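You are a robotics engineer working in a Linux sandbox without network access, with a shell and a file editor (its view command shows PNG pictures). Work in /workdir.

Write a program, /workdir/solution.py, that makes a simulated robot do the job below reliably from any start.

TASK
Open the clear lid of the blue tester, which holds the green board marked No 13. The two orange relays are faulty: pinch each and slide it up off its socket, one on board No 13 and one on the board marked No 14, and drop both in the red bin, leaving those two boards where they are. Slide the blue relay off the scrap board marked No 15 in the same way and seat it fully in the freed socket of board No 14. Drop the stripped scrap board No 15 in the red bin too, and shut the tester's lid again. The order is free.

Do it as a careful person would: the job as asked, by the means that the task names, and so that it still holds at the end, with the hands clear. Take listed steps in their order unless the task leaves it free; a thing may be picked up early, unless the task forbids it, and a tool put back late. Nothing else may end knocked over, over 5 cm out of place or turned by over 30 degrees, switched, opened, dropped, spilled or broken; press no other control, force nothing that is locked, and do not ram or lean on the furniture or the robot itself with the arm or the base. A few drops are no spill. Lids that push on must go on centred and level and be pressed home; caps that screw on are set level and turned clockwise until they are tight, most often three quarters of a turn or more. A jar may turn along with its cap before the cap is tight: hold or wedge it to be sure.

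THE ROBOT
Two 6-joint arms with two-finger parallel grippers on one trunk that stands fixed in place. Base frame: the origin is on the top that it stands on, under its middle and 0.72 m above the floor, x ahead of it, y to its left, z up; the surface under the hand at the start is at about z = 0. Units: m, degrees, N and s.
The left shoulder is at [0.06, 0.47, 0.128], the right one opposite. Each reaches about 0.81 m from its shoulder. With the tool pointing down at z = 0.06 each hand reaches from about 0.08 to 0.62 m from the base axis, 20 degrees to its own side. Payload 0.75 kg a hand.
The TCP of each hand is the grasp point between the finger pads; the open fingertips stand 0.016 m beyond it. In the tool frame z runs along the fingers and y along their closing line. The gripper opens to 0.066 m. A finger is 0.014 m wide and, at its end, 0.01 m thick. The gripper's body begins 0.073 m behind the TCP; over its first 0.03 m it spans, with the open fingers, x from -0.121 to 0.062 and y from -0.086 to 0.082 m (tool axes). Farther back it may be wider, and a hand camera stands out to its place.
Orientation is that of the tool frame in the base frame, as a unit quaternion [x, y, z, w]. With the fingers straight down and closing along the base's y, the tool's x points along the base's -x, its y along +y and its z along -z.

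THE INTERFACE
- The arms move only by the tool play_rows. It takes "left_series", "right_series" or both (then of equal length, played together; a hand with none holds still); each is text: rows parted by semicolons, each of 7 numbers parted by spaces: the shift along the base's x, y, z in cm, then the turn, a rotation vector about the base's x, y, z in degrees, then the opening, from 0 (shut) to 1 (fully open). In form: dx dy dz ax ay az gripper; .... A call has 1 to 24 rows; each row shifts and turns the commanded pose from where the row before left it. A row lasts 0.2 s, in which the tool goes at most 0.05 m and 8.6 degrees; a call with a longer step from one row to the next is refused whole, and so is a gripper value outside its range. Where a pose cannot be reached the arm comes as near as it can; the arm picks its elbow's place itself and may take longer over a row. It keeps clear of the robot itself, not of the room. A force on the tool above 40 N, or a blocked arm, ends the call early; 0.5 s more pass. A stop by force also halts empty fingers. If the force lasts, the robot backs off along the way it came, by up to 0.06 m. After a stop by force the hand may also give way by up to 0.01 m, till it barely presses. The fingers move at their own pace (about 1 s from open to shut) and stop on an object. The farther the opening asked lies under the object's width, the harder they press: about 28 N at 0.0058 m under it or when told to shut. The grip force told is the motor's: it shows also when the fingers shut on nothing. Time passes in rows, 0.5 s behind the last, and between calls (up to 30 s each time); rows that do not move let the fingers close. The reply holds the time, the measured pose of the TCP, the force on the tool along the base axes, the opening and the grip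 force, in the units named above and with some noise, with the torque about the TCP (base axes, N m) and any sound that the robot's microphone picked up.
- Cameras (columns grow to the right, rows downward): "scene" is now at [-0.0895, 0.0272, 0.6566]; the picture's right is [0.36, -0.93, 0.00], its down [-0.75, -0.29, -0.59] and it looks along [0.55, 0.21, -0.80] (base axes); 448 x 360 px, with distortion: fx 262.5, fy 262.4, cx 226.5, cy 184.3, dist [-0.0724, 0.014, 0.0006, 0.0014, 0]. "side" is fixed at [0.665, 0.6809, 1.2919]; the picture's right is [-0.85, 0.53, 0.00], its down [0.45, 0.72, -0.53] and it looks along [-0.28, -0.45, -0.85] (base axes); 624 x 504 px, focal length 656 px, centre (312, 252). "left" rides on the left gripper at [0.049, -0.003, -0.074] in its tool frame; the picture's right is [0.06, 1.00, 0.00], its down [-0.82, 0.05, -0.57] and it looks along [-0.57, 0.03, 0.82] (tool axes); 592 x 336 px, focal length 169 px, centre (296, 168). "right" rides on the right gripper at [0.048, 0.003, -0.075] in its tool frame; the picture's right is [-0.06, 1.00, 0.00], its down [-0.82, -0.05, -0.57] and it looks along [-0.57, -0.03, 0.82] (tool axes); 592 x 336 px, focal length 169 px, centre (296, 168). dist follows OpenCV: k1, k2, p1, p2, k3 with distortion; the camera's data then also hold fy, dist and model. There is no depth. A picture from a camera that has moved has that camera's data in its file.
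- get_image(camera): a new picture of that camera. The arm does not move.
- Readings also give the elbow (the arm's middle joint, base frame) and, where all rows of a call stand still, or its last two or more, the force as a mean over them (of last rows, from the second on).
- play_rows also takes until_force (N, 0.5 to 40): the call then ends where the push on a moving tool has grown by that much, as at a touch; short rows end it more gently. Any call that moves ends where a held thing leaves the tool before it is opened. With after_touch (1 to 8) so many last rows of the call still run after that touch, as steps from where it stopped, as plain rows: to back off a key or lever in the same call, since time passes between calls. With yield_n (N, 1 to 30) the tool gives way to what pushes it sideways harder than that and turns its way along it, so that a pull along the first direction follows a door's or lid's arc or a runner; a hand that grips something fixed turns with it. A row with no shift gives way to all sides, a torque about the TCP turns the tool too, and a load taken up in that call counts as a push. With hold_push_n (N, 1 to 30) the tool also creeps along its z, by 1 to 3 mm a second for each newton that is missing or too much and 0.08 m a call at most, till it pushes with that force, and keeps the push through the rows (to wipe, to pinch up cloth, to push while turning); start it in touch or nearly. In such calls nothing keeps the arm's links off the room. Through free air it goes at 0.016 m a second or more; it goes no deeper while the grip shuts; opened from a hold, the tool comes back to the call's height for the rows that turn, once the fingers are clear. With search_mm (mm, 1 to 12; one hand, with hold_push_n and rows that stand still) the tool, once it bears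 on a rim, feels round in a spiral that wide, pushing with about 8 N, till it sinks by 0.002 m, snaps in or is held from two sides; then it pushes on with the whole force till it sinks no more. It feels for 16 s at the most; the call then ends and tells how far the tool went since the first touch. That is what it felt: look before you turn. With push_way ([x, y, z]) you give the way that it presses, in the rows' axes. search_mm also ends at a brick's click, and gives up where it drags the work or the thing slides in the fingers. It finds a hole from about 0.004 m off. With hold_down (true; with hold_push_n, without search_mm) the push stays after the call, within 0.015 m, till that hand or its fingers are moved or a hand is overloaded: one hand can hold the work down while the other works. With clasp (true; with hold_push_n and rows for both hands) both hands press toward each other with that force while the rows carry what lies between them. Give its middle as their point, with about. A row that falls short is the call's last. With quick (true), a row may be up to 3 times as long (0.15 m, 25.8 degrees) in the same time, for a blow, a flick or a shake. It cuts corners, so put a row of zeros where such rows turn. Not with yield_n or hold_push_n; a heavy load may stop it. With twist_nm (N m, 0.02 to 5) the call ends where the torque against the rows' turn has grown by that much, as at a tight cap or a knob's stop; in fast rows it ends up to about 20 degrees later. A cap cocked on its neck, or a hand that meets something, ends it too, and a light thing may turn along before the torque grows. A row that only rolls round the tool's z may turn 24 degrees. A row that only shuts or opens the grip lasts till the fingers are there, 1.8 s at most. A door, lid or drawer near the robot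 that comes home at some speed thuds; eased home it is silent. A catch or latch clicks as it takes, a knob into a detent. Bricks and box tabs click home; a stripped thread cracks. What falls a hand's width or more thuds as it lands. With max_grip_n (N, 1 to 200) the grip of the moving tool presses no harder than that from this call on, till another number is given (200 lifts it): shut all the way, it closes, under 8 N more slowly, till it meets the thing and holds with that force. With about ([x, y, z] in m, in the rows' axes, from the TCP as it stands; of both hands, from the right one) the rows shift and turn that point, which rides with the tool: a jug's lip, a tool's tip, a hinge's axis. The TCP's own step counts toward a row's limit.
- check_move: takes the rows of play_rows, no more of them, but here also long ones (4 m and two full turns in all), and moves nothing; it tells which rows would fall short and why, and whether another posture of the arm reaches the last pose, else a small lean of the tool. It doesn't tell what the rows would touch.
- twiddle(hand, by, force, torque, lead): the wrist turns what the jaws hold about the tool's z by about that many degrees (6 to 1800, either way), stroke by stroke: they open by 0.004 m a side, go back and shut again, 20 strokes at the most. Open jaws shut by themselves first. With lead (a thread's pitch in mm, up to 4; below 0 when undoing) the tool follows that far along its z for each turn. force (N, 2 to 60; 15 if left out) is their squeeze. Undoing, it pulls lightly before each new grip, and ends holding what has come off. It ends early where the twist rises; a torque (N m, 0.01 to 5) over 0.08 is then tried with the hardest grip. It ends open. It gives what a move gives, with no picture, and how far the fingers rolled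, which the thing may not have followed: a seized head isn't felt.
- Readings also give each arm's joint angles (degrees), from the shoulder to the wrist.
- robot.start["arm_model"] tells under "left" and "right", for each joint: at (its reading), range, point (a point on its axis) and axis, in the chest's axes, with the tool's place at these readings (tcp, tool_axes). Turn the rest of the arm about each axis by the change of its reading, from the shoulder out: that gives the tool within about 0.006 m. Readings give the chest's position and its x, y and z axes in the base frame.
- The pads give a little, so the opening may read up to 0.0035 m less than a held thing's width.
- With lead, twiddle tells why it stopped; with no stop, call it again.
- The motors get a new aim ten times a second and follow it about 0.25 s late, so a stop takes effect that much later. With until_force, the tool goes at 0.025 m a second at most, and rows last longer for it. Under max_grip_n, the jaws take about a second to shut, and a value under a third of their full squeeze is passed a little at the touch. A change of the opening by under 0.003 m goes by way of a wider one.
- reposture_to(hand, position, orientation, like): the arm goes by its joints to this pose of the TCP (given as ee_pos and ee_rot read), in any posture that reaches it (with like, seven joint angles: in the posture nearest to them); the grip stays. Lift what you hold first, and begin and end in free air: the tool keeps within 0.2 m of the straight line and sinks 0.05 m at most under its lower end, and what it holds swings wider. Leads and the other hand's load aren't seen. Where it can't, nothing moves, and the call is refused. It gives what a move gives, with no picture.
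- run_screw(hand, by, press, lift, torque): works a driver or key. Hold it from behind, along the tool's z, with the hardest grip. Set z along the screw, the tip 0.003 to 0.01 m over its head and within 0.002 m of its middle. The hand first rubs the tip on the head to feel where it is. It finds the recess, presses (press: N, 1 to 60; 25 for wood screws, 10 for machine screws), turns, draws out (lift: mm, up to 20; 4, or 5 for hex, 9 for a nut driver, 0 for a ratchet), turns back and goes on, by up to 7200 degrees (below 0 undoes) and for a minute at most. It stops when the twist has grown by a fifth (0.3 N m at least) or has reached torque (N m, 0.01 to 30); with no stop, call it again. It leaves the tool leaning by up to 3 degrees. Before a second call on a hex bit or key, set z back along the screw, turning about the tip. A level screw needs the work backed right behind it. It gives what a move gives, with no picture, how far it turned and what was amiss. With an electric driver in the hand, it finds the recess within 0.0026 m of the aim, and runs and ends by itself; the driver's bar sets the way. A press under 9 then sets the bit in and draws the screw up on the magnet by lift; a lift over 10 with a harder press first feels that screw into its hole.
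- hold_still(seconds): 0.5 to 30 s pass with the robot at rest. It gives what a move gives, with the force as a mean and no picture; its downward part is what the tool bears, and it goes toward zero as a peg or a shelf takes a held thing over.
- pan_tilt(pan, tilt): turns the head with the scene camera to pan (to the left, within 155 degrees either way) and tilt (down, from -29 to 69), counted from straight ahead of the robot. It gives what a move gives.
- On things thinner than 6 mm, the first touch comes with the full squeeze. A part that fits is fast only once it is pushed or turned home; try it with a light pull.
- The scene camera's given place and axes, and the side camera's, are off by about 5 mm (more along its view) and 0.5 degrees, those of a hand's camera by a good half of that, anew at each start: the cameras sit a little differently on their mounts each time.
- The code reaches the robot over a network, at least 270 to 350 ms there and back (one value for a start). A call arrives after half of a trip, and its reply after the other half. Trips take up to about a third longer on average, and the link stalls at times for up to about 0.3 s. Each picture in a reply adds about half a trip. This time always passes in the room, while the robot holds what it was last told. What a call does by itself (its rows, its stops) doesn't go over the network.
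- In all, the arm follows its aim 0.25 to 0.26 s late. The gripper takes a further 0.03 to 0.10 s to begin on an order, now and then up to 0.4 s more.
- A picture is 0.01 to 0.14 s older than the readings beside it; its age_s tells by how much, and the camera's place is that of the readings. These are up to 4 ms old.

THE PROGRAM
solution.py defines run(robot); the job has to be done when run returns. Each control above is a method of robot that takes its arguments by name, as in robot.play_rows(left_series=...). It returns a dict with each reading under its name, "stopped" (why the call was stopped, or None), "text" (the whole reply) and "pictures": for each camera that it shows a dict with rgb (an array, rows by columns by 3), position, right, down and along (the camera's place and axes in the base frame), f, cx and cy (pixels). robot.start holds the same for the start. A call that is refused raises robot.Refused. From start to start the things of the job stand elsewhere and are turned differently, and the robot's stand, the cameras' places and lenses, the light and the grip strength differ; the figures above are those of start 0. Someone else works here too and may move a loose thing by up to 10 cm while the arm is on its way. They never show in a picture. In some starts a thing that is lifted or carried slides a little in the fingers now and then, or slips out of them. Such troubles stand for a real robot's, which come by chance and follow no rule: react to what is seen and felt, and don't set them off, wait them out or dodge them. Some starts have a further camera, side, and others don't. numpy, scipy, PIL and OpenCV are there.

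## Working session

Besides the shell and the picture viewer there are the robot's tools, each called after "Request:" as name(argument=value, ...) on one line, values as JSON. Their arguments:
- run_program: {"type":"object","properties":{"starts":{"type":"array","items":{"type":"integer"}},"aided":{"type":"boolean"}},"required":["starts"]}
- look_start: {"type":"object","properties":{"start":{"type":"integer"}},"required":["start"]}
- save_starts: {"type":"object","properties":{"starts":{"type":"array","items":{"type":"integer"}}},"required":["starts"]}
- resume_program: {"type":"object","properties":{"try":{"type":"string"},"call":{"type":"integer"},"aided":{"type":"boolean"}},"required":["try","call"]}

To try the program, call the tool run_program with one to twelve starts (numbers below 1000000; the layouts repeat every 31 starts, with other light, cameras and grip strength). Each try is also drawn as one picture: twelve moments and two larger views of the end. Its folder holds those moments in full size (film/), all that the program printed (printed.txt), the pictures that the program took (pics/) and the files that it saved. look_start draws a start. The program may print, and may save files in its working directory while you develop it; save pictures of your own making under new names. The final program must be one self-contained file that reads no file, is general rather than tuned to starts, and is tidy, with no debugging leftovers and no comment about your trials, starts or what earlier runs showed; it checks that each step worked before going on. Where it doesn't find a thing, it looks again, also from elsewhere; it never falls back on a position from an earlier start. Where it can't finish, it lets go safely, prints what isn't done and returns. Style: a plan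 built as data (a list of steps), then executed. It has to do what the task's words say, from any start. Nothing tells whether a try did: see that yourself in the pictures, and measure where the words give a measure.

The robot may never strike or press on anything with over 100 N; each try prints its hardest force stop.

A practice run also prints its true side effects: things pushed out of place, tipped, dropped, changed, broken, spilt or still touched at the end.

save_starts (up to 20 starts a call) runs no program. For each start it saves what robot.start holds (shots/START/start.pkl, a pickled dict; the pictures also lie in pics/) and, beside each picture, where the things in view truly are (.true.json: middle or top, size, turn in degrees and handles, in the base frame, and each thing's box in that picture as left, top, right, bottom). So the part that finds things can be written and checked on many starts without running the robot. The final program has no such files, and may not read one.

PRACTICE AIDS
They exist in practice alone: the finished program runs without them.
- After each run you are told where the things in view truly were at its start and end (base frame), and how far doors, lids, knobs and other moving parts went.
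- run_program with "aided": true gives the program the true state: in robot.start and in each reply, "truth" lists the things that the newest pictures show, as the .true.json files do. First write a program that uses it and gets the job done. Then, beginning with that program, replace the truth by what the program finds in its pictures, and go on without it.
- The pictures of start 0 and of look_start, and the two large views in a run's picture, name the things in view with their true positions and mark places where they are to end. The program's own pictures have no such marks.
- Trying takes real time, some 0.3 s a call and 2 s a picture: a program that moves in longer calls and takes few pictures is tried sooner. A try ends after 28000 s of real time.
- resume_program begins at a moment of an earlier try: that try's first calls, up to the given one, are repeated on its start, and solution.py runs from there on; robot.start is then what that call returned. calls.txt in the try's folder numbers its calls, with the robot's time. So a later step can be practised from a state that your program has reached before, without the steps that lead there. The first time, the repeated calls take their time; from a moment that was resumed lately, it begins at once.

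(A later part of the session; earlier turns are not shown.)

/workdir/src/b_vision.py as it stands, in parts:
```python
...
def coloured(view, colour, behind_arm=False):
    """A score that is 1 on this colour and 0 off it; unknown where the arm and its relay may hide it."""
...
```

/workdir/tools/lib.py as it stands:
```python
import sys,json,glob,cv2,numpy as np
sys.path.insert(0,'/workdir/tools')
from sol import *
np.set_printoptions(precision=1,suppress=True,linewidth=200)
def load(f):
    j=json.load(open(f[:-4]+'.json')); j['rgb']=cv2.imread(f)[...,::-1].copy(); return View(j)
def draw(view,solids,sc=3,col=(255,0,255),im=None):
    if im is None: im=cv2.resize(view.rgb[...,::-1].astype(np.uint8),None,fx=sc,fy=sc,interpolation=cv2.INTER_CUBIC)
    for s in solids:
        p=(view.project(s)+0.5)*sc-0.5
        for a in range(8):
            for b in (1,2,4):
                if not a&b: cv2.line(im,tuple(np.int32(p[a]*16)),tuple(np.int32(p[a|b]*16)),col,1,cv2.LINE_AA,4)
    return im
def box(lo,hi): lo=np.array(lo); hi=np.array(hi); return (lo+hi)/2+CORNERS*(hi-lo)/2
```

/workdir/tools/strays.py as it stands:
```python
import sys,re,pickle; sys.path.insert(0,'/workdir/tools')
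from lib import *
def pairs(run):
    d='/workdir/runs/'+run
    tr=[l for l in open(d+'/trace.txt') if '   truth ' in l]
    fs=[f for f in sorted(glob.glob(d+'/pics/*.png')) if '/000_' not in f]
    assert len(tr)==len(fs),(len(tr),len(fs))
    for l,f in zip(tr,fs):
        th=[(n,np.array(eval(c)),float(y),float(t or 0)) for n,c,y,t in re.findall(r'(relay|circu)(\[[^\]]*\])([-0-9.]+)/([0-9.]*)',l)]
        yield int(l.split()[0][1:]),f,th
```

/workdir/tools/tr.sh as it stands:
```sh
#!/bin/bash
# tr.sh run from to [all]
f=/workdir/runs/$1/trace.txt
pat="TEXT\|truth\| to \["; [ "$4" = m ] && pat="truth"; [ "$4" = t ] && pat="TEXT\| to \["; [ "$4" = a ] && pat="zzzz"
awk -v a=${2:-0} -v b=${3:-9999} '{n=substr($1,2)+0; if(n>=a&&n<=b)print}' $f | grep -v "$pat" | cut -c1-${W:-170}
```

Request:
run_program(starts=[3,4,5,7,8,19,28,29], aided=true)

```text
start 3: the program ran to its end; ended at 483 s after 202 calls; force stops 0; side effects: none; picture: runs/016_start3/film.png
truly, at the start (base frame, m): tester lid middle [0.386, 0.47, 0.089], turned to -0.0 degrees (shut 0.0, open 85.0); relay middle [0.392, 0.522, 0.069], turned -90.0 degrees; reject bin middle [0.369, 0.017, 0.063], turned -92.0 degrees; relay middle [0.222, 0.252, 0.017], turned -90.0 degrees; relay middle [0.382, 0.252, 0.017], turned -90.0 degrees; relay socket of board No 14 top [0.222, 0.252, 0.002], turned -90.0 degrees; circuit board middle [0.38, 0.2, 0.01], turned -90.0 degrees; lid middle [0.43, -0.42, 0.236], turned -90.0 degrees; deionised water bottle middle [0.43, -0.42, 0.122], turned -90.0 degrees; tester power switch middle [0.267, 0.385, 0.071], turned to 0.0 degrees (shut 0.0, open 90.0); antistatic brush middle [0.27, -0.45, 0.018], turned -90.0 degrees; tester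 start button middle [0.267, 0.435, 0.061], slid to -0.0 (shut 0.0, open 0.004); circuit board middle [0.435, -0.61, 0.064], turned -90.0 degrees; spare gripper jaw middle [0.26, -0.36, 0.006], turned -90.0 degrees; circuit board middle [0.475, -0.61, 0.064], turned -90.0 degrees; circuit board middle [0.515, -0.61, 0.064], turned -90.0 degrees
truly, at the end (base frame, m): tester lid middle [0.386, 0.47, 0.089], turned to -0.0 degrees (shut 0.0, open 85.0); relay middle [0.411, 0.025, 0.019], turned -50.0 degrees; reject bin middle [0.368, 0.015, 0.063], turned -91.0 degrees; relay middle [0.355, 0.011, 0.02], turned 93.0 degrees; relay middle [0.383, 0.253, 0.017], turned -89.0 degrees; relay socket of board No 14 top [0.221, 0.253, 0.002], turned -91.0 degrees; circuit board middle [0.383, 0.201, 0.01], turned -88.0 degrees; lid middle [0.43, -0.42, 0.236], turned -90.0 degrees; circuit board middle [0.218, 0.201, 0.01], turned -91.0 degrees; deionised water bottle middle [0.43, -0.42, 0.122], turned -90.0 degrees; relay middle [0.285, -0.167, 0.019], turned -100.0 degrees; stock bin middle [0.315, -0.195, 0.063], turned -90.0 degrees; relay middle [0.365, -0.169, 0.019], turned -84.0 degrees; antistatic brush middle [0.27, -0.45, 0.018], turned -90.0 degrees; relay middle [0.29, -0.221, 0.019], turned -92.0 degrees; circuit board middle [0.435, -0.61, 0.064], turned -90.0 degrees
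truly, parts that move: tester lid turns from 0 (shut) to 85 (open) degrees: -0 at the start, -0 to 83.7 on the way, -0 at the end; tester power switch turns from 0 (shut) to 90 (open) degrees: 0 at the start, 0 to 0 on the way, 0 at the end; tester start button slides from 0 (shut) to 4 (open) mm: -0 at the start, -0 to -0 on the way, -0 at the end; loader magazine door turns from 0 (shut) to 90 (open) degrees: 0 at the start, 0 to 0 on the way, 0 at the end
#52 REL 0.71 z0.19 [0.299, 0.145, 0.018]92.0/90 [0.222, 0.252, 0.017]-90.0/0 [0.383, 0.253, 0.017]-89.0/0 [0.365, -0.169, 0.019]-84.0/0
#80 REL 0.70 z0.18 [0.409, 0.025, 0.019]-49.0/0 [0.221, 0.252, 0.017]-91.0/0 [0.383, 0.253, 0.017]-89.0/0 [0.285, -0.167, 0.019]-100.0/0 [0.365, -0.169, 0.019]-84.0/0
#143 REL 0.44 z0.18 [0.409, 0.025, 0.019]-49.0/0 [0.338, 0.119, 0.027]-107.0/89 [0.383, 0.253, 0.017]-89.0/0
#173 REL 0.77 z0.21 [0.411, 0.025, 0.019]-50.0/0 [0.355, 0.011, 0.02]93.0/90 [0.383, 0.253, 0.017]-89.0/0 [0.365, -0.169, 0.019]-84.0/0 [0.285, -0.167, 0.019]-100.0/0
#202 All done.

start 4: the program ran to its end; ended at 450 s after 199 calls; force stops 0; side effects: none; picture: runs/016_start4/film.png
truly, at the start (base frame, m): tester lid middle [0.386, 0.47, 0.089], turned to -0.0 degrees (shut 0.0, open 85.0); relay middle [0.392, 0.522, 0.069], turned -90.0 degrees; reject bin middle [0.416, -0.004, 0.063], turned -88.0 degrees; relay middle [0.222, 0.252, 0.017], turned -90.0 degrees; relay middle [0.382, 0.252, 0.017], turned -90.0 degrees; relay socket of board No 14 top [0.222, 0.252, 0.002], turned -90.0 degrees; circuit board middle [0.38, 0.2, 0.01], turned -90.0 degrees; lid middle [0.43, -0.42, 0.236], turned -90.0 degrees; deionised water bottle middle [0.43, -0.42, 0.122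], turned -90.0 degrees; tester power switch middle [0.267, 0.385, 0.071], turned to 0.0 degrees (shut 0.0, open 90.0); tester start button middle [0.267, 0.435, 0.061], slid to -0.0 (shut 0.0, open 0.004); antistatic brush middle [0.27, -0.45, 0.018], turned -90.0 degrees; circuit board middle [0.435, -0.61, 0.064], turned -90.0 degrees; circuit board middle [0.39, 0.47, 0.062], turned -90.0 degrees; spare gripper jaw middle [0.26, -0.36, 0.006], turned -90.0 degrees; board tester middle [0.355, 0.47, 0.035], turned -90.0 degrees
truly, at the end (base frame, m): tester lid middle [0.386, 0.47, 0.089], turned to 0.0 degrees (shut 0.0, open 85.0); relay middle [0.345, -0.024, 0.019], turned -94.0 degrees; reject bin middle [0.415, -0.002, 0.063], turned -88.0 degrees; relay middle [0.441, -0.013, 0.019], turned -70.0 degrees; relay middle [0.382, 0.252, 0.017], turned -90.0 degrees; relay socket of board No 14 top [0.225, 0.253, 0.002], turned -91.0 degrees; circuit board middle [0.38, 0.2, 0.01], turned -90.0 degrees; lid middle [0.43, -0.42, 0.236], turned -90.0 degrees; relay middle [0.285, -0.167, 0.019], turned -100.0 degrees; deionised water bottle middle [0.43, -0.42, 0.122], turned -90.0 degrees; relay middle [0.365, -0.169, 0.019], turned -84.0 degrees; stock bin middle [0.315, -0.195, 0.063], turned -90.0 degrees; circuit board middle [0.223, 0.201, 0.01], turned -91.0 degrees; relay middle [0.29, -0.221, 0.019], turned -92.0 degrees; board tester plug middle [0.558, 0.15, 0.046], turned -90.0 degrees; relay middle [0.37, -0.223, 0.019], turned -76.0 degrees
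truly, parts that move: tester lid turns from 0 (shut) to 85 (open) degrees: -0 at the start, -0 to 85 on the way, 0 at the end; tester power switch turns from 0 (shut) to 90 (open) degrees: 0 at the start, 0 to 0 on the way, 0 at the end; tester start button slides from 0 (shut) to 4 (open) mm: -0 at the start, -0 to -0 on the way, -0 at the end; loader magazine door turns from 0 (shut) to 90 (open) degrees: 0 at the start, 0 to 0 on the way, 0 at the end
#48 REL 0.72 z0.19 [0.355, 0.096, 0.016]180.0/90 [0.222, 0.252, 0.017]-90.0/0 [0.382, 0.252, 0.017]-90.0/0 [0.365, -0.169, 0.019]-84.0/0
#76 REL 0.61 z0.19 [0.345, -0.024, 0.019]-94.0/0 [0.222, 0.252, 0.017]-90.0/0 [0.382, 0.252, 0.017]-90.0/0 [0.365, -0.169, 0.019]-84.0/0 [0.285, -0.167, 0.019]-100.0/0
#138 REL 0.02 z0.07 [0.345, -0.024, 0.019]-94.0/0 [0.222, 0.252, 0.017]-91.0/0 [0.382, 0.252, 0.017]-90.0/0
#166 REL 0.11 z0.07 [0.345, -0.024, 0.019]-94.0/0 [0.228, 0.209, 0.017]-89.0/0 [0.382, 0.252, 0.017]-90.0/0
#199 All done.

start 5: the program ran to its end; ended at 497 s after 217 calls; force stops 0; side effects: none; picture: runs/016_start5/film.png
truly, at the start (base frame, m): tester lid middle [0.386, 0.42, 0.089], turned to -0.0 degrees (shut 0.0, open 85.0); relay middle [0.392, 0.472, 0.069], turned -90.0 degrees; reject bin middle [0.249, -0.049, 0.063], turned -74.0 degrees; relay middle [0.222, 0.202, 0.017], turned -90.0 degrees; relay middle [0.382, 0.202, 0.017], turned -90.0 degrees; relay socket of board No 14 top [0.222, 0.202, 0.002], turned -90.0 degrees; circuit board middle [0.38, 0.15, 0.01], turned -90.0 degrees; lid middle [0.43, -0.47, 0.236], turned -90.0 degrees; deionised water bottle middle [0.43, -0.47, 0.122], turned -90.0 degrees; tester power switch middle [0.267,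 0.335, 0.071], turned to 0.0 degrees (shut 0.0, open 90.0); tester start button middle [0.267, 0.385, 0.061], slid to -0.0 (shut 0.0, open 0.004); antistatic brush middle [0.27, -0.5, 0.018], turned -90.0 degrees; spare gripper jaw middle [0.26, -0.41, 0.006], turned -90.0 degrees; circuit board middle [0.39, 0.42, 0.062], turned -90.0 degrees; board tester middle [0.355, 0.42, 0.035], turned -90.0 degrees; circuit board middle [0.435, -0.66, 0.064], turned -90.0 degrees
truly, at the end (base frame, m): tester lid middle [0.386, 0.42, 0.089], turned to -0.0 degrees (shut 0.0, open 85.0); relay middle [0.187, -0.065, 0.02], turned 98.0 degrees; reject bin middle [0.249, -0.049, 0.063], turned -74.0 degrees; relay middle [0.272, -0.021, 0.019], turned 102.0 degrees; relay middle [0.382, 0.202, 0.017], turned -90.0 degrees; relay socket of board No 14 top [0.222, 0.203, 0.002], turned -90.0 degrees; circuit board middle [0.38, 0.15, 0.01], turned -90.0 degrees; lid middle [0.43, -0.47, 0.236], turned -90.0 degrees; deionised water bottle middle [0.43, -0.47, 0.122], turned -90.0 degrees; relay middle [0.285, -0.217, 0.019], turned -100.0 degrees; circuit board middle [0.22, 0.151, 0.01], turned -90.0 degrees; stock bin middle [0.315, -0.245, 0.063], turned -90.0 degrees; antistatic brush middle [0.27, -0.5, 0.018], turned -90.0 degrees; relay middle [0.29, -0.271, 0.019], turned -92.0 degrees; relay middle [0.365, -0.219, 0.019], turned -84.0 degrees; spare gripper jaw middle [0.26, -0.41, 0.006], turned -90.0 degrees
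truly, parts that move: tester lid turns from 0 (shut) to 85 (open) degrees: -0 at the start, -0 to 85 on the way, -0 at the end; tester power switch turns from 0 (shut) to 90 (open) degrees: 0 at the start, 0 to 0 on the way, 0 at the end; tester start button slides from 0 (shut) to 4 (open) mm: -0 at the start, -0 to -0 on the way, -0 at the end
#45 REL 0.36 z0.10 [0.309, 0.259, 0.015]-90.0/0 [0.222, 0.202, 0.017]-90.0/0 [0.382, 0.202, 0.017]-90.0/0
#71 REL 0.23 z0.07 [0.296, 0.206, 0.017]-131.0/0 [0.222, 0.202, 0.017]-90.0/0 [0.382, 0.202, 0.017]-90.0/0
#95   setback: stopped in row 9 (left hand): the held thing left the tool; the commanded pose is now the measured 
#161 REL 0.12 z0.07 [0.187, -0.065, 0.02]-29.0/90 [0.227, 0.158, 0.017]-84.0/0 [0.382, 0.202, 0.017]-90.0/0
#186 REL 0.38 z0.18 [0.187, -0.065, 0.02]-29.0/90 [0.217, 0.167, 0.017]90.0/180 [0.382, 0.202, 0.017]-90.0/0
#217 All done.

start 7: the program ran to its end; ended at 396 s after 169 calls; force stops 0; side effects: none; picture: runs/016_start7/film.png
truly, at the start (base frame, m): tester lid middle [0.386, 0.42, 0.089], turned to -0.0 degrees (shut 0.0, open 85.0); relay middle [0.392, 0.472, 0.069], turned -90.0 degrees; reject bin middle [0.221, -0.049, 0.063], turned 74.0 degrees; relay middle [0.222, 0.202, 0.017], turned -90.0 degrees; relay middle [0.382, 0.202, 0.017], turned -90.0 degrees; relay socket of board No 14 top [0.222, 0.202, 0.002], turned -90.0 degrees; circuit board middle [0.38, 0.15, 0.01], turned -90.0 degrees; lid middle [0.43, -0.47, 0.236], turned -90.0 degrees; deionised water bottle middle [0.43, -0.47, 0.122], turned -90.0 degrees; tester start button middle [0.267, 0.385, 0.061], slid to -0.0 (shut 0.0, open 0.004); tester power switch middle [0.267, 0.335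, 0.071], turned to 0.0 degrees (shut 0.0, open 90.0); antistatic brush middle [0.27, -0.5, 0.018], turned -90.0 degrees; circuit board middle [0.39, 0.42, 0.062], turned -90.0 degrees; spare gripper jaw middle [0.26, -0.41, 0.006], turned -90.0 degrees; board tester middle [0.355, 0.42, 0.035], turned -90.0 degrees; circuit board middle [0.435, -0.66, 0.064], turned -90.0 degrees
truly, at the end (base frame, m): tester lid middle [0.384, 0.421, 0.089], turned to -0.0 degrees (shut 0.0, open 85.0); relay middle [0.178, -0.068, 0.019], turned 17.0 degrees; reject bin middle [0.221, -0.049, 0.063], turned 74.0 degrees; relay middle [0.204, -0.032, 0.029], turned 92.0 degrees; relay middle [0.382, 0.202, 0.017], turned -90.0 degrees; relay socket of board No 14 top [0.222, 0.202, 0.002], turned -90.0 degrees; circuit board middle [0.38, 0.15, 0.01], turned -90.0 degrees; lid middle [0.43, -0.47, 0.236], turned -90.0 degrees; circuit board middle [0.22, 0.15, 0.01], turned -90.0 degrees; deionised water bottle middle [0.43, -0.47, 0.122], turned -90.0 degrees; antistatic brush middle [0.27, -0.5, 0.018], turned -90.0 degrees; relay middle [0.285, -0.217, 0.019], turned -100.0 degrees; spare gripper jaw middle [0.26, -0.41, 0.006], turned -90.0 degrees; stock bin middle [0.315, -0.245, 0.063], turned -90.0 degrees; circuit board middle [0.435, -0.66, 0.064], turned -90.0 degrees; relay middle [0.29, -0.271, 0.019], turned -92.0 degrees
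truly, parts that move: tester lid turns from 0 (shut) to 85 (open) degrees: -0 at the start, -0 to 83.4 on the way, -0 at the end; tester start button slides from 0 (shut) to 4 (open) mm: -0 at the start, -0 to -0 on the way, -0 at the end; tester power switch turns from 0 (shut) to 90 (open) degrees: 0 at the start, 0 to 0 on the way, 0 at the end
#47 REL 0.43 z0.08 [0.232, 0.252, 0.015]89.0/180 [0.222, 0.202, 0.017]-90.0/0 [0.382, 0.202, 0.017]-90.0/0
#74 REL 0.77 z0.18 [0.179, -0.068, 0.019]16.0/0 [0.222, 0.202, 0.017]-90.0/0 [0.382, 0.202, 0.017]-90.0/0
#139 REL 0.71 z0.18 [0.178, -0.068, 0.019]17.0/0 [0.204, -0.032, 0.029]92.0/90 [0.382, 0.202, 0.017]-90.0/0
#169 All done.

start 8: the program ran to its end; ended at 484 s after 196 calls; force stops 0; side effects: none; picture: runs/016_start8/film.png
truly, at the start (base frame, m): tester lid middle [0.386, 0.47, 0.089], turned to -0.0 degrees (shut 0.0, open 85.0); relay middle [0.392, 0.522, 0.069], turned -90.0 degrees; reject bin middle [0.358, 0.017, 0.063], turned 94.0 degrees; relay middle [0.222, 0.252, 0.017], turned -90.0 degrees; relay middle [0.382, 0.252, 0.017], turned -90.0 degrees; relay socket of board No 14 top [0.222, 0.252, 0.002], turned -90.0 degrees; circuit board middle [0.38, 0.2, 0.01], turned -90.0 degrees; lid middle [0.43, -0.42, 0.236], turned -90.0 degrees; tester power switch middle [0.267, 0.385, 0.071], turned to 0.0 degrees (shut 0.0, open 90.0); deionised water bottle middle [0.43, -0.42, 0.122], turned -90.0 degrees; tester start button middle [0.267, 0.435, 0.061], slid to -0.0 (shut 0.0, open 0.004); antistatic brush middle [0.27, -0.45, 0.018], turned -90.0 degrees; circuit board middle [0.39, 0.47, 0.062], turned -90.0 degrees; circuit board middle [0.435, -0.61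, 0.064], turned -90.0 degrees; board tester middle [0.355, 0.47, 0.035], turned -90.0 degrees; spare gripper jaw middle [0.26, -0.36, 0.006], turned -90.0 degrees
truly, at the end (base frame, m): tester lid middle [0.386, 0.47, 0.089], turned to -0.0 degrees (shut 0.0, open 85.0); relay middle [0.316, 0.035, 0.029], turned -111.0 degrees; reject bin middle [0.359, 0.016, 0.063], turned 93.0 degrees; relay middle [0.392, 0.028, 0.019], turned 84.0 degrees; relay middle [0.383, 0.251, 0.017], turned -90.0 degrees; relay socket of board No 14 top [0.223, 0.25, 0.002], turned -90.0 degrees; circuit board middle [0.38, 0.199, 0.01], turned -90.0 degrees; lid middle [0.43, -0.42, 0.236], turned -90.0 degrees; circuit board middle [0.221, 0.198, 0.01], turned -90.0 degrees; deionised water bottle middle [0.43, -0.42, 0.122], turned -90.0 degrees; relay middle [0.285, -0.167, 0.019], turned -100.0 degrees; stock bin middle [0.315, -0.195, 0.063], turned -90.0 degrees; relay middle [0.365, -0.169, 0.019], turned -84.0 degrees; antistatic brush middle [0.27, -0.45, 0.018], turned -90.0 degrees; relay middle [0.29, -0.221, 0.019], turned -92.0 degrees; circuit board middle [0.435, -0.61, 0.064], turned -90.0 degrees
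truly, parts that move: tester lid turns from 0 (shut) to 85 (open) degrees: -0 at the start, -0 to 83.4 on the way, -0 at the end; tester power switch turns from 0 (shut) to 90 (open) degrees: 0 at the start, 0 to 0 on the way, -0 at the end; tester start button slides from 0 (shut) to 4 (open) mm: -0 at the start, -0 to -0 on the way, -0 at the end; top pedestal drawer slides from 0 (shut) to 455 (open) mm: 0 at the start, 0 to 0 on the way, 0 at the end; loader magazine door turns from 0 (shut) to 90 (open) degrees: 0 at the start, 0 to 0 on the way, 0 at the end
#51 REL 0.24 z0.13 [0.344, 0.412, 0.072]-111.0/0 [0.222, 0.252, 0.017]-90.0/0 [0.382, 0.252, 0.017]-90.0/0
#77 REL 0.20 z0.10 [0.334, 0.281, 0.018]90.0/93 [0.222, 0.252, 0.017]-90.0/0 [0.383, 0.251, 0.017]-90.0/0
#140 REL 0.47 z0.18 [0.315, 0.036, 0.029]-110.0/90 [0.311, 0.138, 0.016]-11.0/3 [0.383, 0.251, 0.017]-90.0/0
#167 REL 0.80 z0.20 [0.316, 0.035, 0.029]-111.0/90 [0.392, 0.028, 0.019]84.0/180 [0.383, 0.251, 0.017]-90.0/0 [0.365, -0.169, 0.019]-84.0/0 [0.285, -0.167, 0.019]-100.0/0
#196 All done.

start 19: the program ran to its end; ended at 585 s after 255 calls; force stops 0; side effects: none; picture: runs/016_start19/film.png
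truly, at the start (base frame, m): tester lid middle [0.386, 0.42, 0.089], turned to -0.0 degrees (shut 0.0, open 85.0); relay middle [0.392, 0.472, 0.069], turned -90.0 degrees; reject bin middle [0.293, -0.057, 0.063], turned -91.0 degrees; relay middle [0.222, 0.202, 0.017], turned -90.0 degrees; relay middle [0.382, 0.202, 0.017], turned -90.0 degrees; relay socket of board No 14 top [0.222, 0.202, 0.002], turned -90.0 degrees; circuit board middle [0.38, 0.15, 0.01], turned -90.0 degrees; lid middle [0.43, -0.47, 0.236], turned -90.0 degrees; tester power switch middle [0.267, 0.335, 0.071], turned to 0.0 degrees (shut 0.0, open 90.0); deionised water bottle middle [0.43, -0.47, 0.122], turned -90.0 degrees; tester start button middle [0.267, 0.385, 0.061], slid to -0.0 (shut 0.0, open 0.004); antistatic brush middle [0.27, -0.5, 0.018], turned -90.0 degrees; circuit board middle [0.39, 0.42, 0.062], turned -90.0 degrees; spare gripper jaw middle [0.26, -0.41, 0.006], turned -90.0 degrees; board tester middle [0.355, 0.42, 0.035], turned -90.0 degrees; circuit board middle [0.435, -0.66, 0.064], turned -90.0 degrees
truly, at the end (base frame, m): tester lid middle [0.386, 0.42, 0.089], turned to -0.0 degrees (shut 0.0, open 85.0); relay middle [0.21, -0.085, 0.029], turned 121.0 degrees; reject bin middle [0.292, -0.058, 0.063], turned -91.0 degrees; relay middle [0.254, -0.08, 0.02], turned 26.0 degrees; relay middle [0.383, 0.202, 0.017], turned -90.0 degrees; relay socket of board No 14 top [0.213, 0.205, 0.002], turned -94.0 degrees; circuit board middle [0.382, 0.151, 0.01], turned -89.0 degrees; lid middle [0.43, -0.47, 0.236], turned -90.0 degrees; deionised water bottle middle [0.43, -0.47, 0.122], turned -90.0 degrees; relay middle [0.285, -0.217, 0.019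], turned -100.0 degrees; circuit board middle [0.207, 0.153, 0.01], turned -94.0 degrees; stock bin middle [0.315, -0.245, 0.063], turned -90.0 degrees; relay middle [0.365, -0.219, 0.019], turned -84.0 degrees; antistatic brush middle [0.27, -0.5, 0.018], turned -90.0 degrees; relay middle [0.29, -0.271, 0.019], turned -92.0 degrees; spare gripper jaw middle [0.26, -0.41, 0.006], turned -90.0 degrees
truly, parts that move: tester lid turns from 0 (shut) to 85 (open) degrees: -0 at the start, -0 to 83.3 on the way, -0 at the end; tester power switch turns from 0 (shut) to 90 (open) degrees: 0 at the start, 0 to 0 on the way, -0 at the end; tester start button slides from 0 (shut) to 4 (open) mm: -0 at the start, -0 to -0 on the way, -0 at the end; loader magazine door turns from 0 (shut) to 90 (open) degrees: 0 at the start, 0 to 0 on the way, 0 at the end
#48 REL 0.07 z0.12 [0.382, 0.434, 0.069]-85.0/0 [0.222, 0.202, 0.017]-90.0/0 [0.382, 0.202, 0.017]-90.0/0
#74 REL 0.09 z0.12 [0.381, 0.365, 0.072]-60.0/88 [0.222, 0.202, 0.017]-90.0/0 [0.382, 0.202, 0.017]-90.0/0
#139 REL 0.59 z0.18 [0.216, -0.079, 0.029]143.0/90 [0.311, 0.099, 0.017]0.0/92 [0.382, 0.202, 0.017]-90.0/0
#150   setback: there is no room or reach for a grip
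#160   setback: there is no room or reach for a grip
#170   setback: there is no room or reach for a grip
#180   setback: there is no room or reach for a grip
#199   setback: the fingers are empty
#224 REL 0.60 z0.19 [0.21, -0.085, 0.029]121.0/90 [0.254, -0.08, 0.02]26.0/90 [0.383, 0.202, 0.017]-90.0/0
#255 All done.

start 28: the program ran to its end; ended at 452 s after 197 calls; force stops 0; side effects: none; picture: runs/016_start28/film.png
truly, at the start (base frame, m): tester lid middle [0.386, 0.42, 0.089], turned to -0.0 degrees (shut 0.0, open 85.0); relay middle [0.392, 0.472, 0.069], turned -90.0 degrees; reject bin middle [0.313, -0.055, 0.063], turned 101.0 degrees; relay middle [0.222, 0.202, 0.017], turned -90.0 degrees; relay middle [0.382, 0.202, 0.017], turned -90.0 degrees; relay socket of board No 14 top [0.222, 0.202, 0.002], turned -90.0 degrees; circuit board middle [0.38, 0.15, 0.01], turned -90.0 degrees; lid middle [0.43, -0.47, 0.236], turned -90.0 degrees; deionised water bottle middle [0.43, -0.47, 0.122], turned -90.0 degrees; tester start button middle [0.267, 0.385, 0.061], slid to -0.0 (shut 0.0, open 0.004); tester power switch middle [0.267, 0.335, 0.071], turned to 0.0 degrees (shut 0.0, open 90.0); circuit board middle [0.39, 0.42, 0.062], turned -90.0 degrees; board tester middle [0.355, 0.42, 0.035], turned -90.0 degrees; antistatic brush middle [0.27, -0.5, 0.018], turned -90.0 degrees; spare gripper jaw middle [0.26, -0.41, 0.006], turned -90.0 degrees; circuit board middle [0.435, -0.66, 0.064], turned -90.0 degrees
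truly, at the end (base frame, m): tester lid middle [0.386, 0.42, 0.089], turned to -0.0 degrees (shut 0.0, open 85.0); relay middle [0.281, -0.072, 0.019], turned -66.0 degrees; reject bin middle [0.314, -0.055, 0.063], turned 100.0 degrees; relay middle [0.384, -0.031, 0.019], turned 122.0 degrees; relay middle [0.383, 0.202, 0.017], turned -91.0 degrees; relay socket of board No 14 top [0.22, 0.202, 0.002], turned -90.0 degrees; circuit board middle [0.38, 0.15, 0.01], turned -90.0 degrees; lid middle [0.43, -0.47, 0.236], turned -90.0 degrees; relay middle [0.285, -0.217, 0.019], turned -100.0 degrees; deionised water bottle middle [0.43, -0.47, 0.122], turned -90.0 degrees; stock bin middle [0.315, -0.245, 0.063], turned -90.0 degrees; circuit board middle [0.218, 0.15, 0.01], turned -90.0 degrees; relay middle [0.365, -0.219, 0.019], turned -84.0 degrees; relay middle [0.29, -0.271, 0.019], turned -92.0 degrees; antistatic brush middle [0.27, -0.5, 0.018], turned -90.0 degrees; relay middle [0.37, -0.273, 0.019], turned -76.0 degrees
truly, parts that move: tester lid turns from 0 (shut) to 85 (open) degrees: -0 at the start, -0 to 83.1 on the way, -0 at the end; tester start button slides from 0 (shut) to 4 (open) mm: -0 at the start, -0 to -0 on the way, -0 at the end; tester power switch turns from 0 (shut) to 90 (open) degrees: 0 at the start, 0 to 0 on the way, 0 at the end
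#46 REL 0.44 z0.07 [0.307, 0.23, 0.016]-87.0/3 [0.222, 0.202, 0.017]-90.0/0 [0.383, 0.202, 0.017]-91.0/0
#71 REL 0.16 z0.07 [0.307, 0.183, 0.019]-42.0/15 [0.222, 0.202, 0.017]-90.0/0 [0.383, 0.202, 0.017]-91.0/0
#136 REL 0.04 z0.07 [0.289, -0.069, 0.019]-58.0/0 [0.224, 0.201, 0.02]-90.0/7 [0.383, 0.202, 0.017]-91.0/0
#162 REL 0.38 z0.12 [0.289, -0.069, 0.019]-58.0/0 [0.3, 0.075, 0.016]-6.0/90 [0.383, 0.202, 0.017]-91.0/0
#197 All done.

start 29: the program ran to its end; ended at 385 s after 170 calls; force stops 0; side effects: none; picture: runs/016_start29/film.png
truly, at the start (base frame, m): tester lid middle [0.386, 0.42, 0.089], turned to -0.0 degrees (shut 0.0, open 85.0); relay middle [0.392, 0.472, 0.069], turned -90.0 degrees; reject bin middle [0.393, -0.038, 0.063], turned 86.0 degrees; relay middle [0.222, 0.202, 0.017], turned -90.0 degrees; relay middle [0.382, 0.202, 0.017], turned -90.0 degrees; relay socket of board No 14 top [0.222, 0.202, 0.002], turned -90.0 degrees; circuit board middle [0.38, 0.15, 0.01], turned -90.0 degrees; lid middle [0.43, -0.47, 0.236], turned -90.0 degrees; deionised water bottle middle [0.43, -0.47, 0.122], turned -90.0 degrees; tester power switch middle [0.267, 0.335, 0.071], turned to 0.0 degrees (shut 0.0, open 90.0); tester start button middle [0.267, 0.385, 0.061], slid to -0.0 (shut 0.0, open 0.004); antistatic brush middle [0.27, -0.5, 0.018], turned -90.0 degrees; spare gripper jaw middle [0.26, -0.41, 0.006], turned -90.0 degrees; circuit board middle [0.39, 0.42, 0.062], turned -90.0 degrees; circuit board middle [0.435, -0.66, 0.064], turned -90.0 degrees; board tester middle [0.355, 0.42, 0.035], turned -90.0 degrees
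truly, at the end (base frame, m): tester lid middle [0.386, 0.42, 0.089], turned to -0.0 degrees (shut 0.0, open 85.0); relay middle [0.347, -0.049, 0.019], turned -77.0 degrees; reject bin middle [0.393, -0.038, 0.063], turned 86.0 degrees; relay middle [0.478, 0.004, 0.019], turned -98.0 degrees; relay middle [0.382, 0.202, 0.017], turned -90.0 degrees; relay socket of board No 14 top [0.222, 0.201, 0.002], turned -90.0 degrees; circuit board middle [0.38, 0.15, 0.01], turned -90.0 degrees; lid middle [0.43, -0.47, 0.236], turned -90.0 degrees; circuit board middle [0.22, 0.149, 0.01], turned -90.0 degrees; deionised water bottle middle [0.43, -0.47, 0.122], turned -90.0 degrees; relay middle [0.285, -0.217, 0.019], turned -100.0 degrees; relay middle [0.365, -0.219, 0.019], turned -84.0 degrees; stock bin middle [0.315, -0.245, 0.063], turned -90.0 degrees; antistatic brush middle [0.27, -0.5, 0.018], turned -90.0 degrees; board tester plug middle [0.558, 0.1, 0.046], turned -90.0 degrees; relay middle [0.29, -0.271, 0.019], turned -92.0 degrees
truly, parts that move: tester lid turns from 0 (shut) to 85 (open) degrees: -0 at the start, -0 to 83 on the way, -0 at the end; tester power switch turns from 0 (shut) to 90 (open) degrees: 0 at the start, 0 to 0 on the way, 0 at the end; tester start button slides from 0 (shut) to 4 (open) mm: -0 at the start, -0 to -0 on the way, -0 at the end; loader magazine door turns from 0 (shut) to 90 (open) degrees: 0 at the start, 0 to 0 on the way, 0 at the end
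#48 REL 0.18 z0.13 [0.379, 0.369, 0.071]-96.0/1 [0.222, 0.202, 0.017]-90.0/0 [0.382, 0.202, 0.017]-90.0/0
#74 REL 0.36 z0.09 [0.298, 0.245, 0.016]-150.0/2 [0.222, 0.202, 0.017]-90.0/0 [0.382, 0.202, 0.017]-90.0/0
#141 REL 0.66 z0.19 [0.347, -0.049, 0.019]-77.0/0 [0.478, 0.004, 0.019]-98.0/0 [0.382, 0.202, 0.017]-90.0/0
#170 All done.
```

```bash
cd /workdir; W=130 tools/tr.sh 016_start19 140 222 m | grep -v "TEXT\|watch"
```

```text
#140 t353 ==   setback: test
#142 t358  to [289.   48.3 241. ] lean 9 err [ 0.5 -0.3 -7.1][0.7 0.5 0.2] op 62.8
#145 t362  to [289.5  47.6 234.4] lean 9 err [0.  0.  0.2][ 0.  -0.1  0. ] op 66.0
#147 t365  to [299.5  47.6 210. ] lean 0 err [0.  1.3 2.7][-0.2 -0.   0.1] op 66.0
#149 t370  to [299.2 102.2 153.5] lean 0 err [ 0.2 -0.2 -6.1][ 0.5  0.3 -0.1] op 66.0
#150 t370     stray [318.9 105.8   3.6][  2.7   8.1 -34.1]
#150 t370 ==   setback: there is no room or reach for a grip
#152 t376  to [299.7 101.7 207.7] lean 0 err [-0.3 -0.3 -6.5][0.7 0.5 0. ] op 66.0
#155 t380  to [299.4 101.2 201.8] lean 1 err [ 0.  -0.1  0.2][ 0. -0.  0.] op 66.0
#157 t383  to [309.4 101.1 210. ] lean 0 err [-1.5  0.9  0.8][-0.1 -0.  -0.1] op 66.0
#159 t387  to [314.  104.8 151.2] lean 0 err [ 0.3 -0.   2.2][-0.4 -0.3 -0.1] op 66.0
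#160 t387     stray [316.6 104.3   5.6][  2.8  -3.8 145.1]
#160 t387 ==   setback: there is no room or reach for a grip
#162 t394  to [314.2 104.9 213.5] lean 0 err [ 0.5  0.7 -4.1][ 0.6  0.3 -0.1] op 66.0
#165 t398  to [314.6 105.5 209.8] lean 0 err [-0.2  0.1  0.3][-0.  0.  0.] op 66.0
#167 t402  to [324.4 105.6 210. ] lean 0 err [-1.   1.   1.9][-0.3 -0.  -0.1] op 66.0
#169 t406  to [309.1 103.4 152.9] lean 0 err [ 1.3  0.1 -0.4][ 0.3  0.3 -0.1] op 66.0
#170 t406     stray [317.8 104.7   2.3][  7.8  -2.9 145.5]
#170 t406 ==   setback: there is no room or reach for a grip
#172 t412  to [310.6 103.1 212.8] lean 0 err [ 0.4 -1.2 -2.7][ 0.   0.2 -0.1] op 66.0
#175 t416  to [311.  102.  210.3] lean 1 err [-0.1 -0.1  0.1][ 0.  0. -0.] op 66.0
#177 t419  to [320.9 101.9 210. ] lean 0 err [-1.3  2.4  2.3][-0.4  0.1 -0.2] op 66.0
#179 t423  to [312.6 104.  149.8] lean 0 err [0.7 0.  0.7][-0.2  0.1 -0.1] op 66.0
#180 t423     stray [316.8 104.8   4.7][  3.9  -1.6 145.5]
#180 t423 ==   setback: there is no room or reach for a grip
#182 t428  to [313.1 104.5 210.4] lean 0 err [-0.7 -0.3 -5.2][ 0.6  0.7 -0.1] op 66.0
#185 t433  to [312.5 104.2 205.6] lean 1 err [-0.1 -0.1  0.2][-0.1  0.  -0. ] op 66.0
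#187 t436  to [322.4 104.1 210. ] lean 0 err [-2.   1.2  2.8][-0.3  0.1 -0.2] op 66.0
#189 t440  to [308.9 104.2 150.5] lean 0 err [ 0.5  0.8 -2. ][ 0.2  0.3 -0.1] op 66.0
#190 t440     stray [311.9 104.8  20.7][-29.8  84.2  57.4]
#192 t450  to [351.  127.   91.9] lean 41 err [0.5 1.3 2. ][-0.3 -0.5  0.1] op 66.0
#195 t456  to [343.6 112.1  68. ] lean 42 err [0.3 0.1 0.6][ 0.2 -0.1  0.2] op 55.8
#197 t459  to [327.1  99.6  44.7] lean 45 err [ 1.2 -1.4  2.1][-0.3 -0.5  0.1] op 55.8
#198 t461  to [327.1  99.6  44.7] lean 45 err [ 1.4  0.5 -0.3][-0.  -0.2  0.1] op 55.8
#199 t463 ==   setback: the fingers are empty
#201 t467  to [366.2 118.9  93.5] lean 44 err [ 0.   1.3 -0.1][0.2 0.3 0.1] op 24.2
#204 t472  to [367.2 119.7 190. ] lean 44 err [ 0.5 -0.1 -9. ][ 0.5  0.9 -0.1] op 66.2
#207 t481  to [360.  119.6 210. ] lean 0 err [-0.4  1.2  1.7][-0.3  0.1 -0. ] op 66.2
#209 t486  to [285.5 116.2 124.8] lean 0 err [ 1.3  0.6 -0.2][-0.1  0.2 -0.1] op 66.2
#210 t486     stray [298.2 121.5   6.4][  4.   -0.1 -35.5]
#211 t493  to [263.3 141.3  69.5] lean 38 err [ 0.1  0.3 -0.4][-0.2  0.1  0.3] op 66.2
#214 t499  to [294.3 131.8  41.6] lean 50 err [ 0.7 -0.1  1.9][-0.5 -0.   0.1] op 56.0
#216 t502  to [311.2 114.2  33.9] lean 48 err [-0.2  1.1 -0.8][ 0.3 -0.  -0.1] op 56.0
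#218 t506  to [311.2 115.   37.6] lean 48 err [ 0.9 -1.1  2.7][-0.5 -0.1  0.1] op 29.1
#219 t508  to [311.2 115.   42.6] lean 48 err [0.8 0.5 0.9][ 0.1 -0.2 -0.1] op 29.1
#220 t510  to [311.2 115.   51.6] lean 48 err [-0.1  0.7  0.2][-0.  -0.1  0.3] op 29.1
#222 t517  to [318.8   9.8 195. ] lean 23 err [-0.7 -0.1 -2.3][ 0.5  0.4 -0.3] op 29.1
```

```bash
cd /workdir; cat > /tmp/c8.py <<'E'
from strays import *
run,colour=sys.argv[1:3]; ns=list(map(int,sys.argv[3:]))
ims=[]
for n,f,th in pairs(run):
    if n in ns:
        v=load(f); s=cv2.morphologyEx(coloured(v,colour),cv2.MORPH_CLOSE,np.ones((5,5)))
        a=np.hstack([v.rgb[:200,150:450,::-1].clip(0,255),np.repeat(s[:200,150:450,None],3,2)*255]).astype(np.uint8)
        a=cv2.resize(a,None,fx=1.5,fy=1.5,interpolation=cv2.INTER_CUBIC); cv2.putText(a,str(n)+' '+f[-12:-9],(5,20),0,0.6,(0,255,255),2); ims.append(a)
if len(ims)%2: ims.append(ims[0]*0)
cv2.imwrite('/workdir/view/a.png',np.vstack([np.hstack(ims[i:i+2]) for i in range(0,len(ims),2)]))
E
tools/py /tmp/c8.py 016_start19 orange 150 190 194 196 210 213 215
```

```text
(no output)
```

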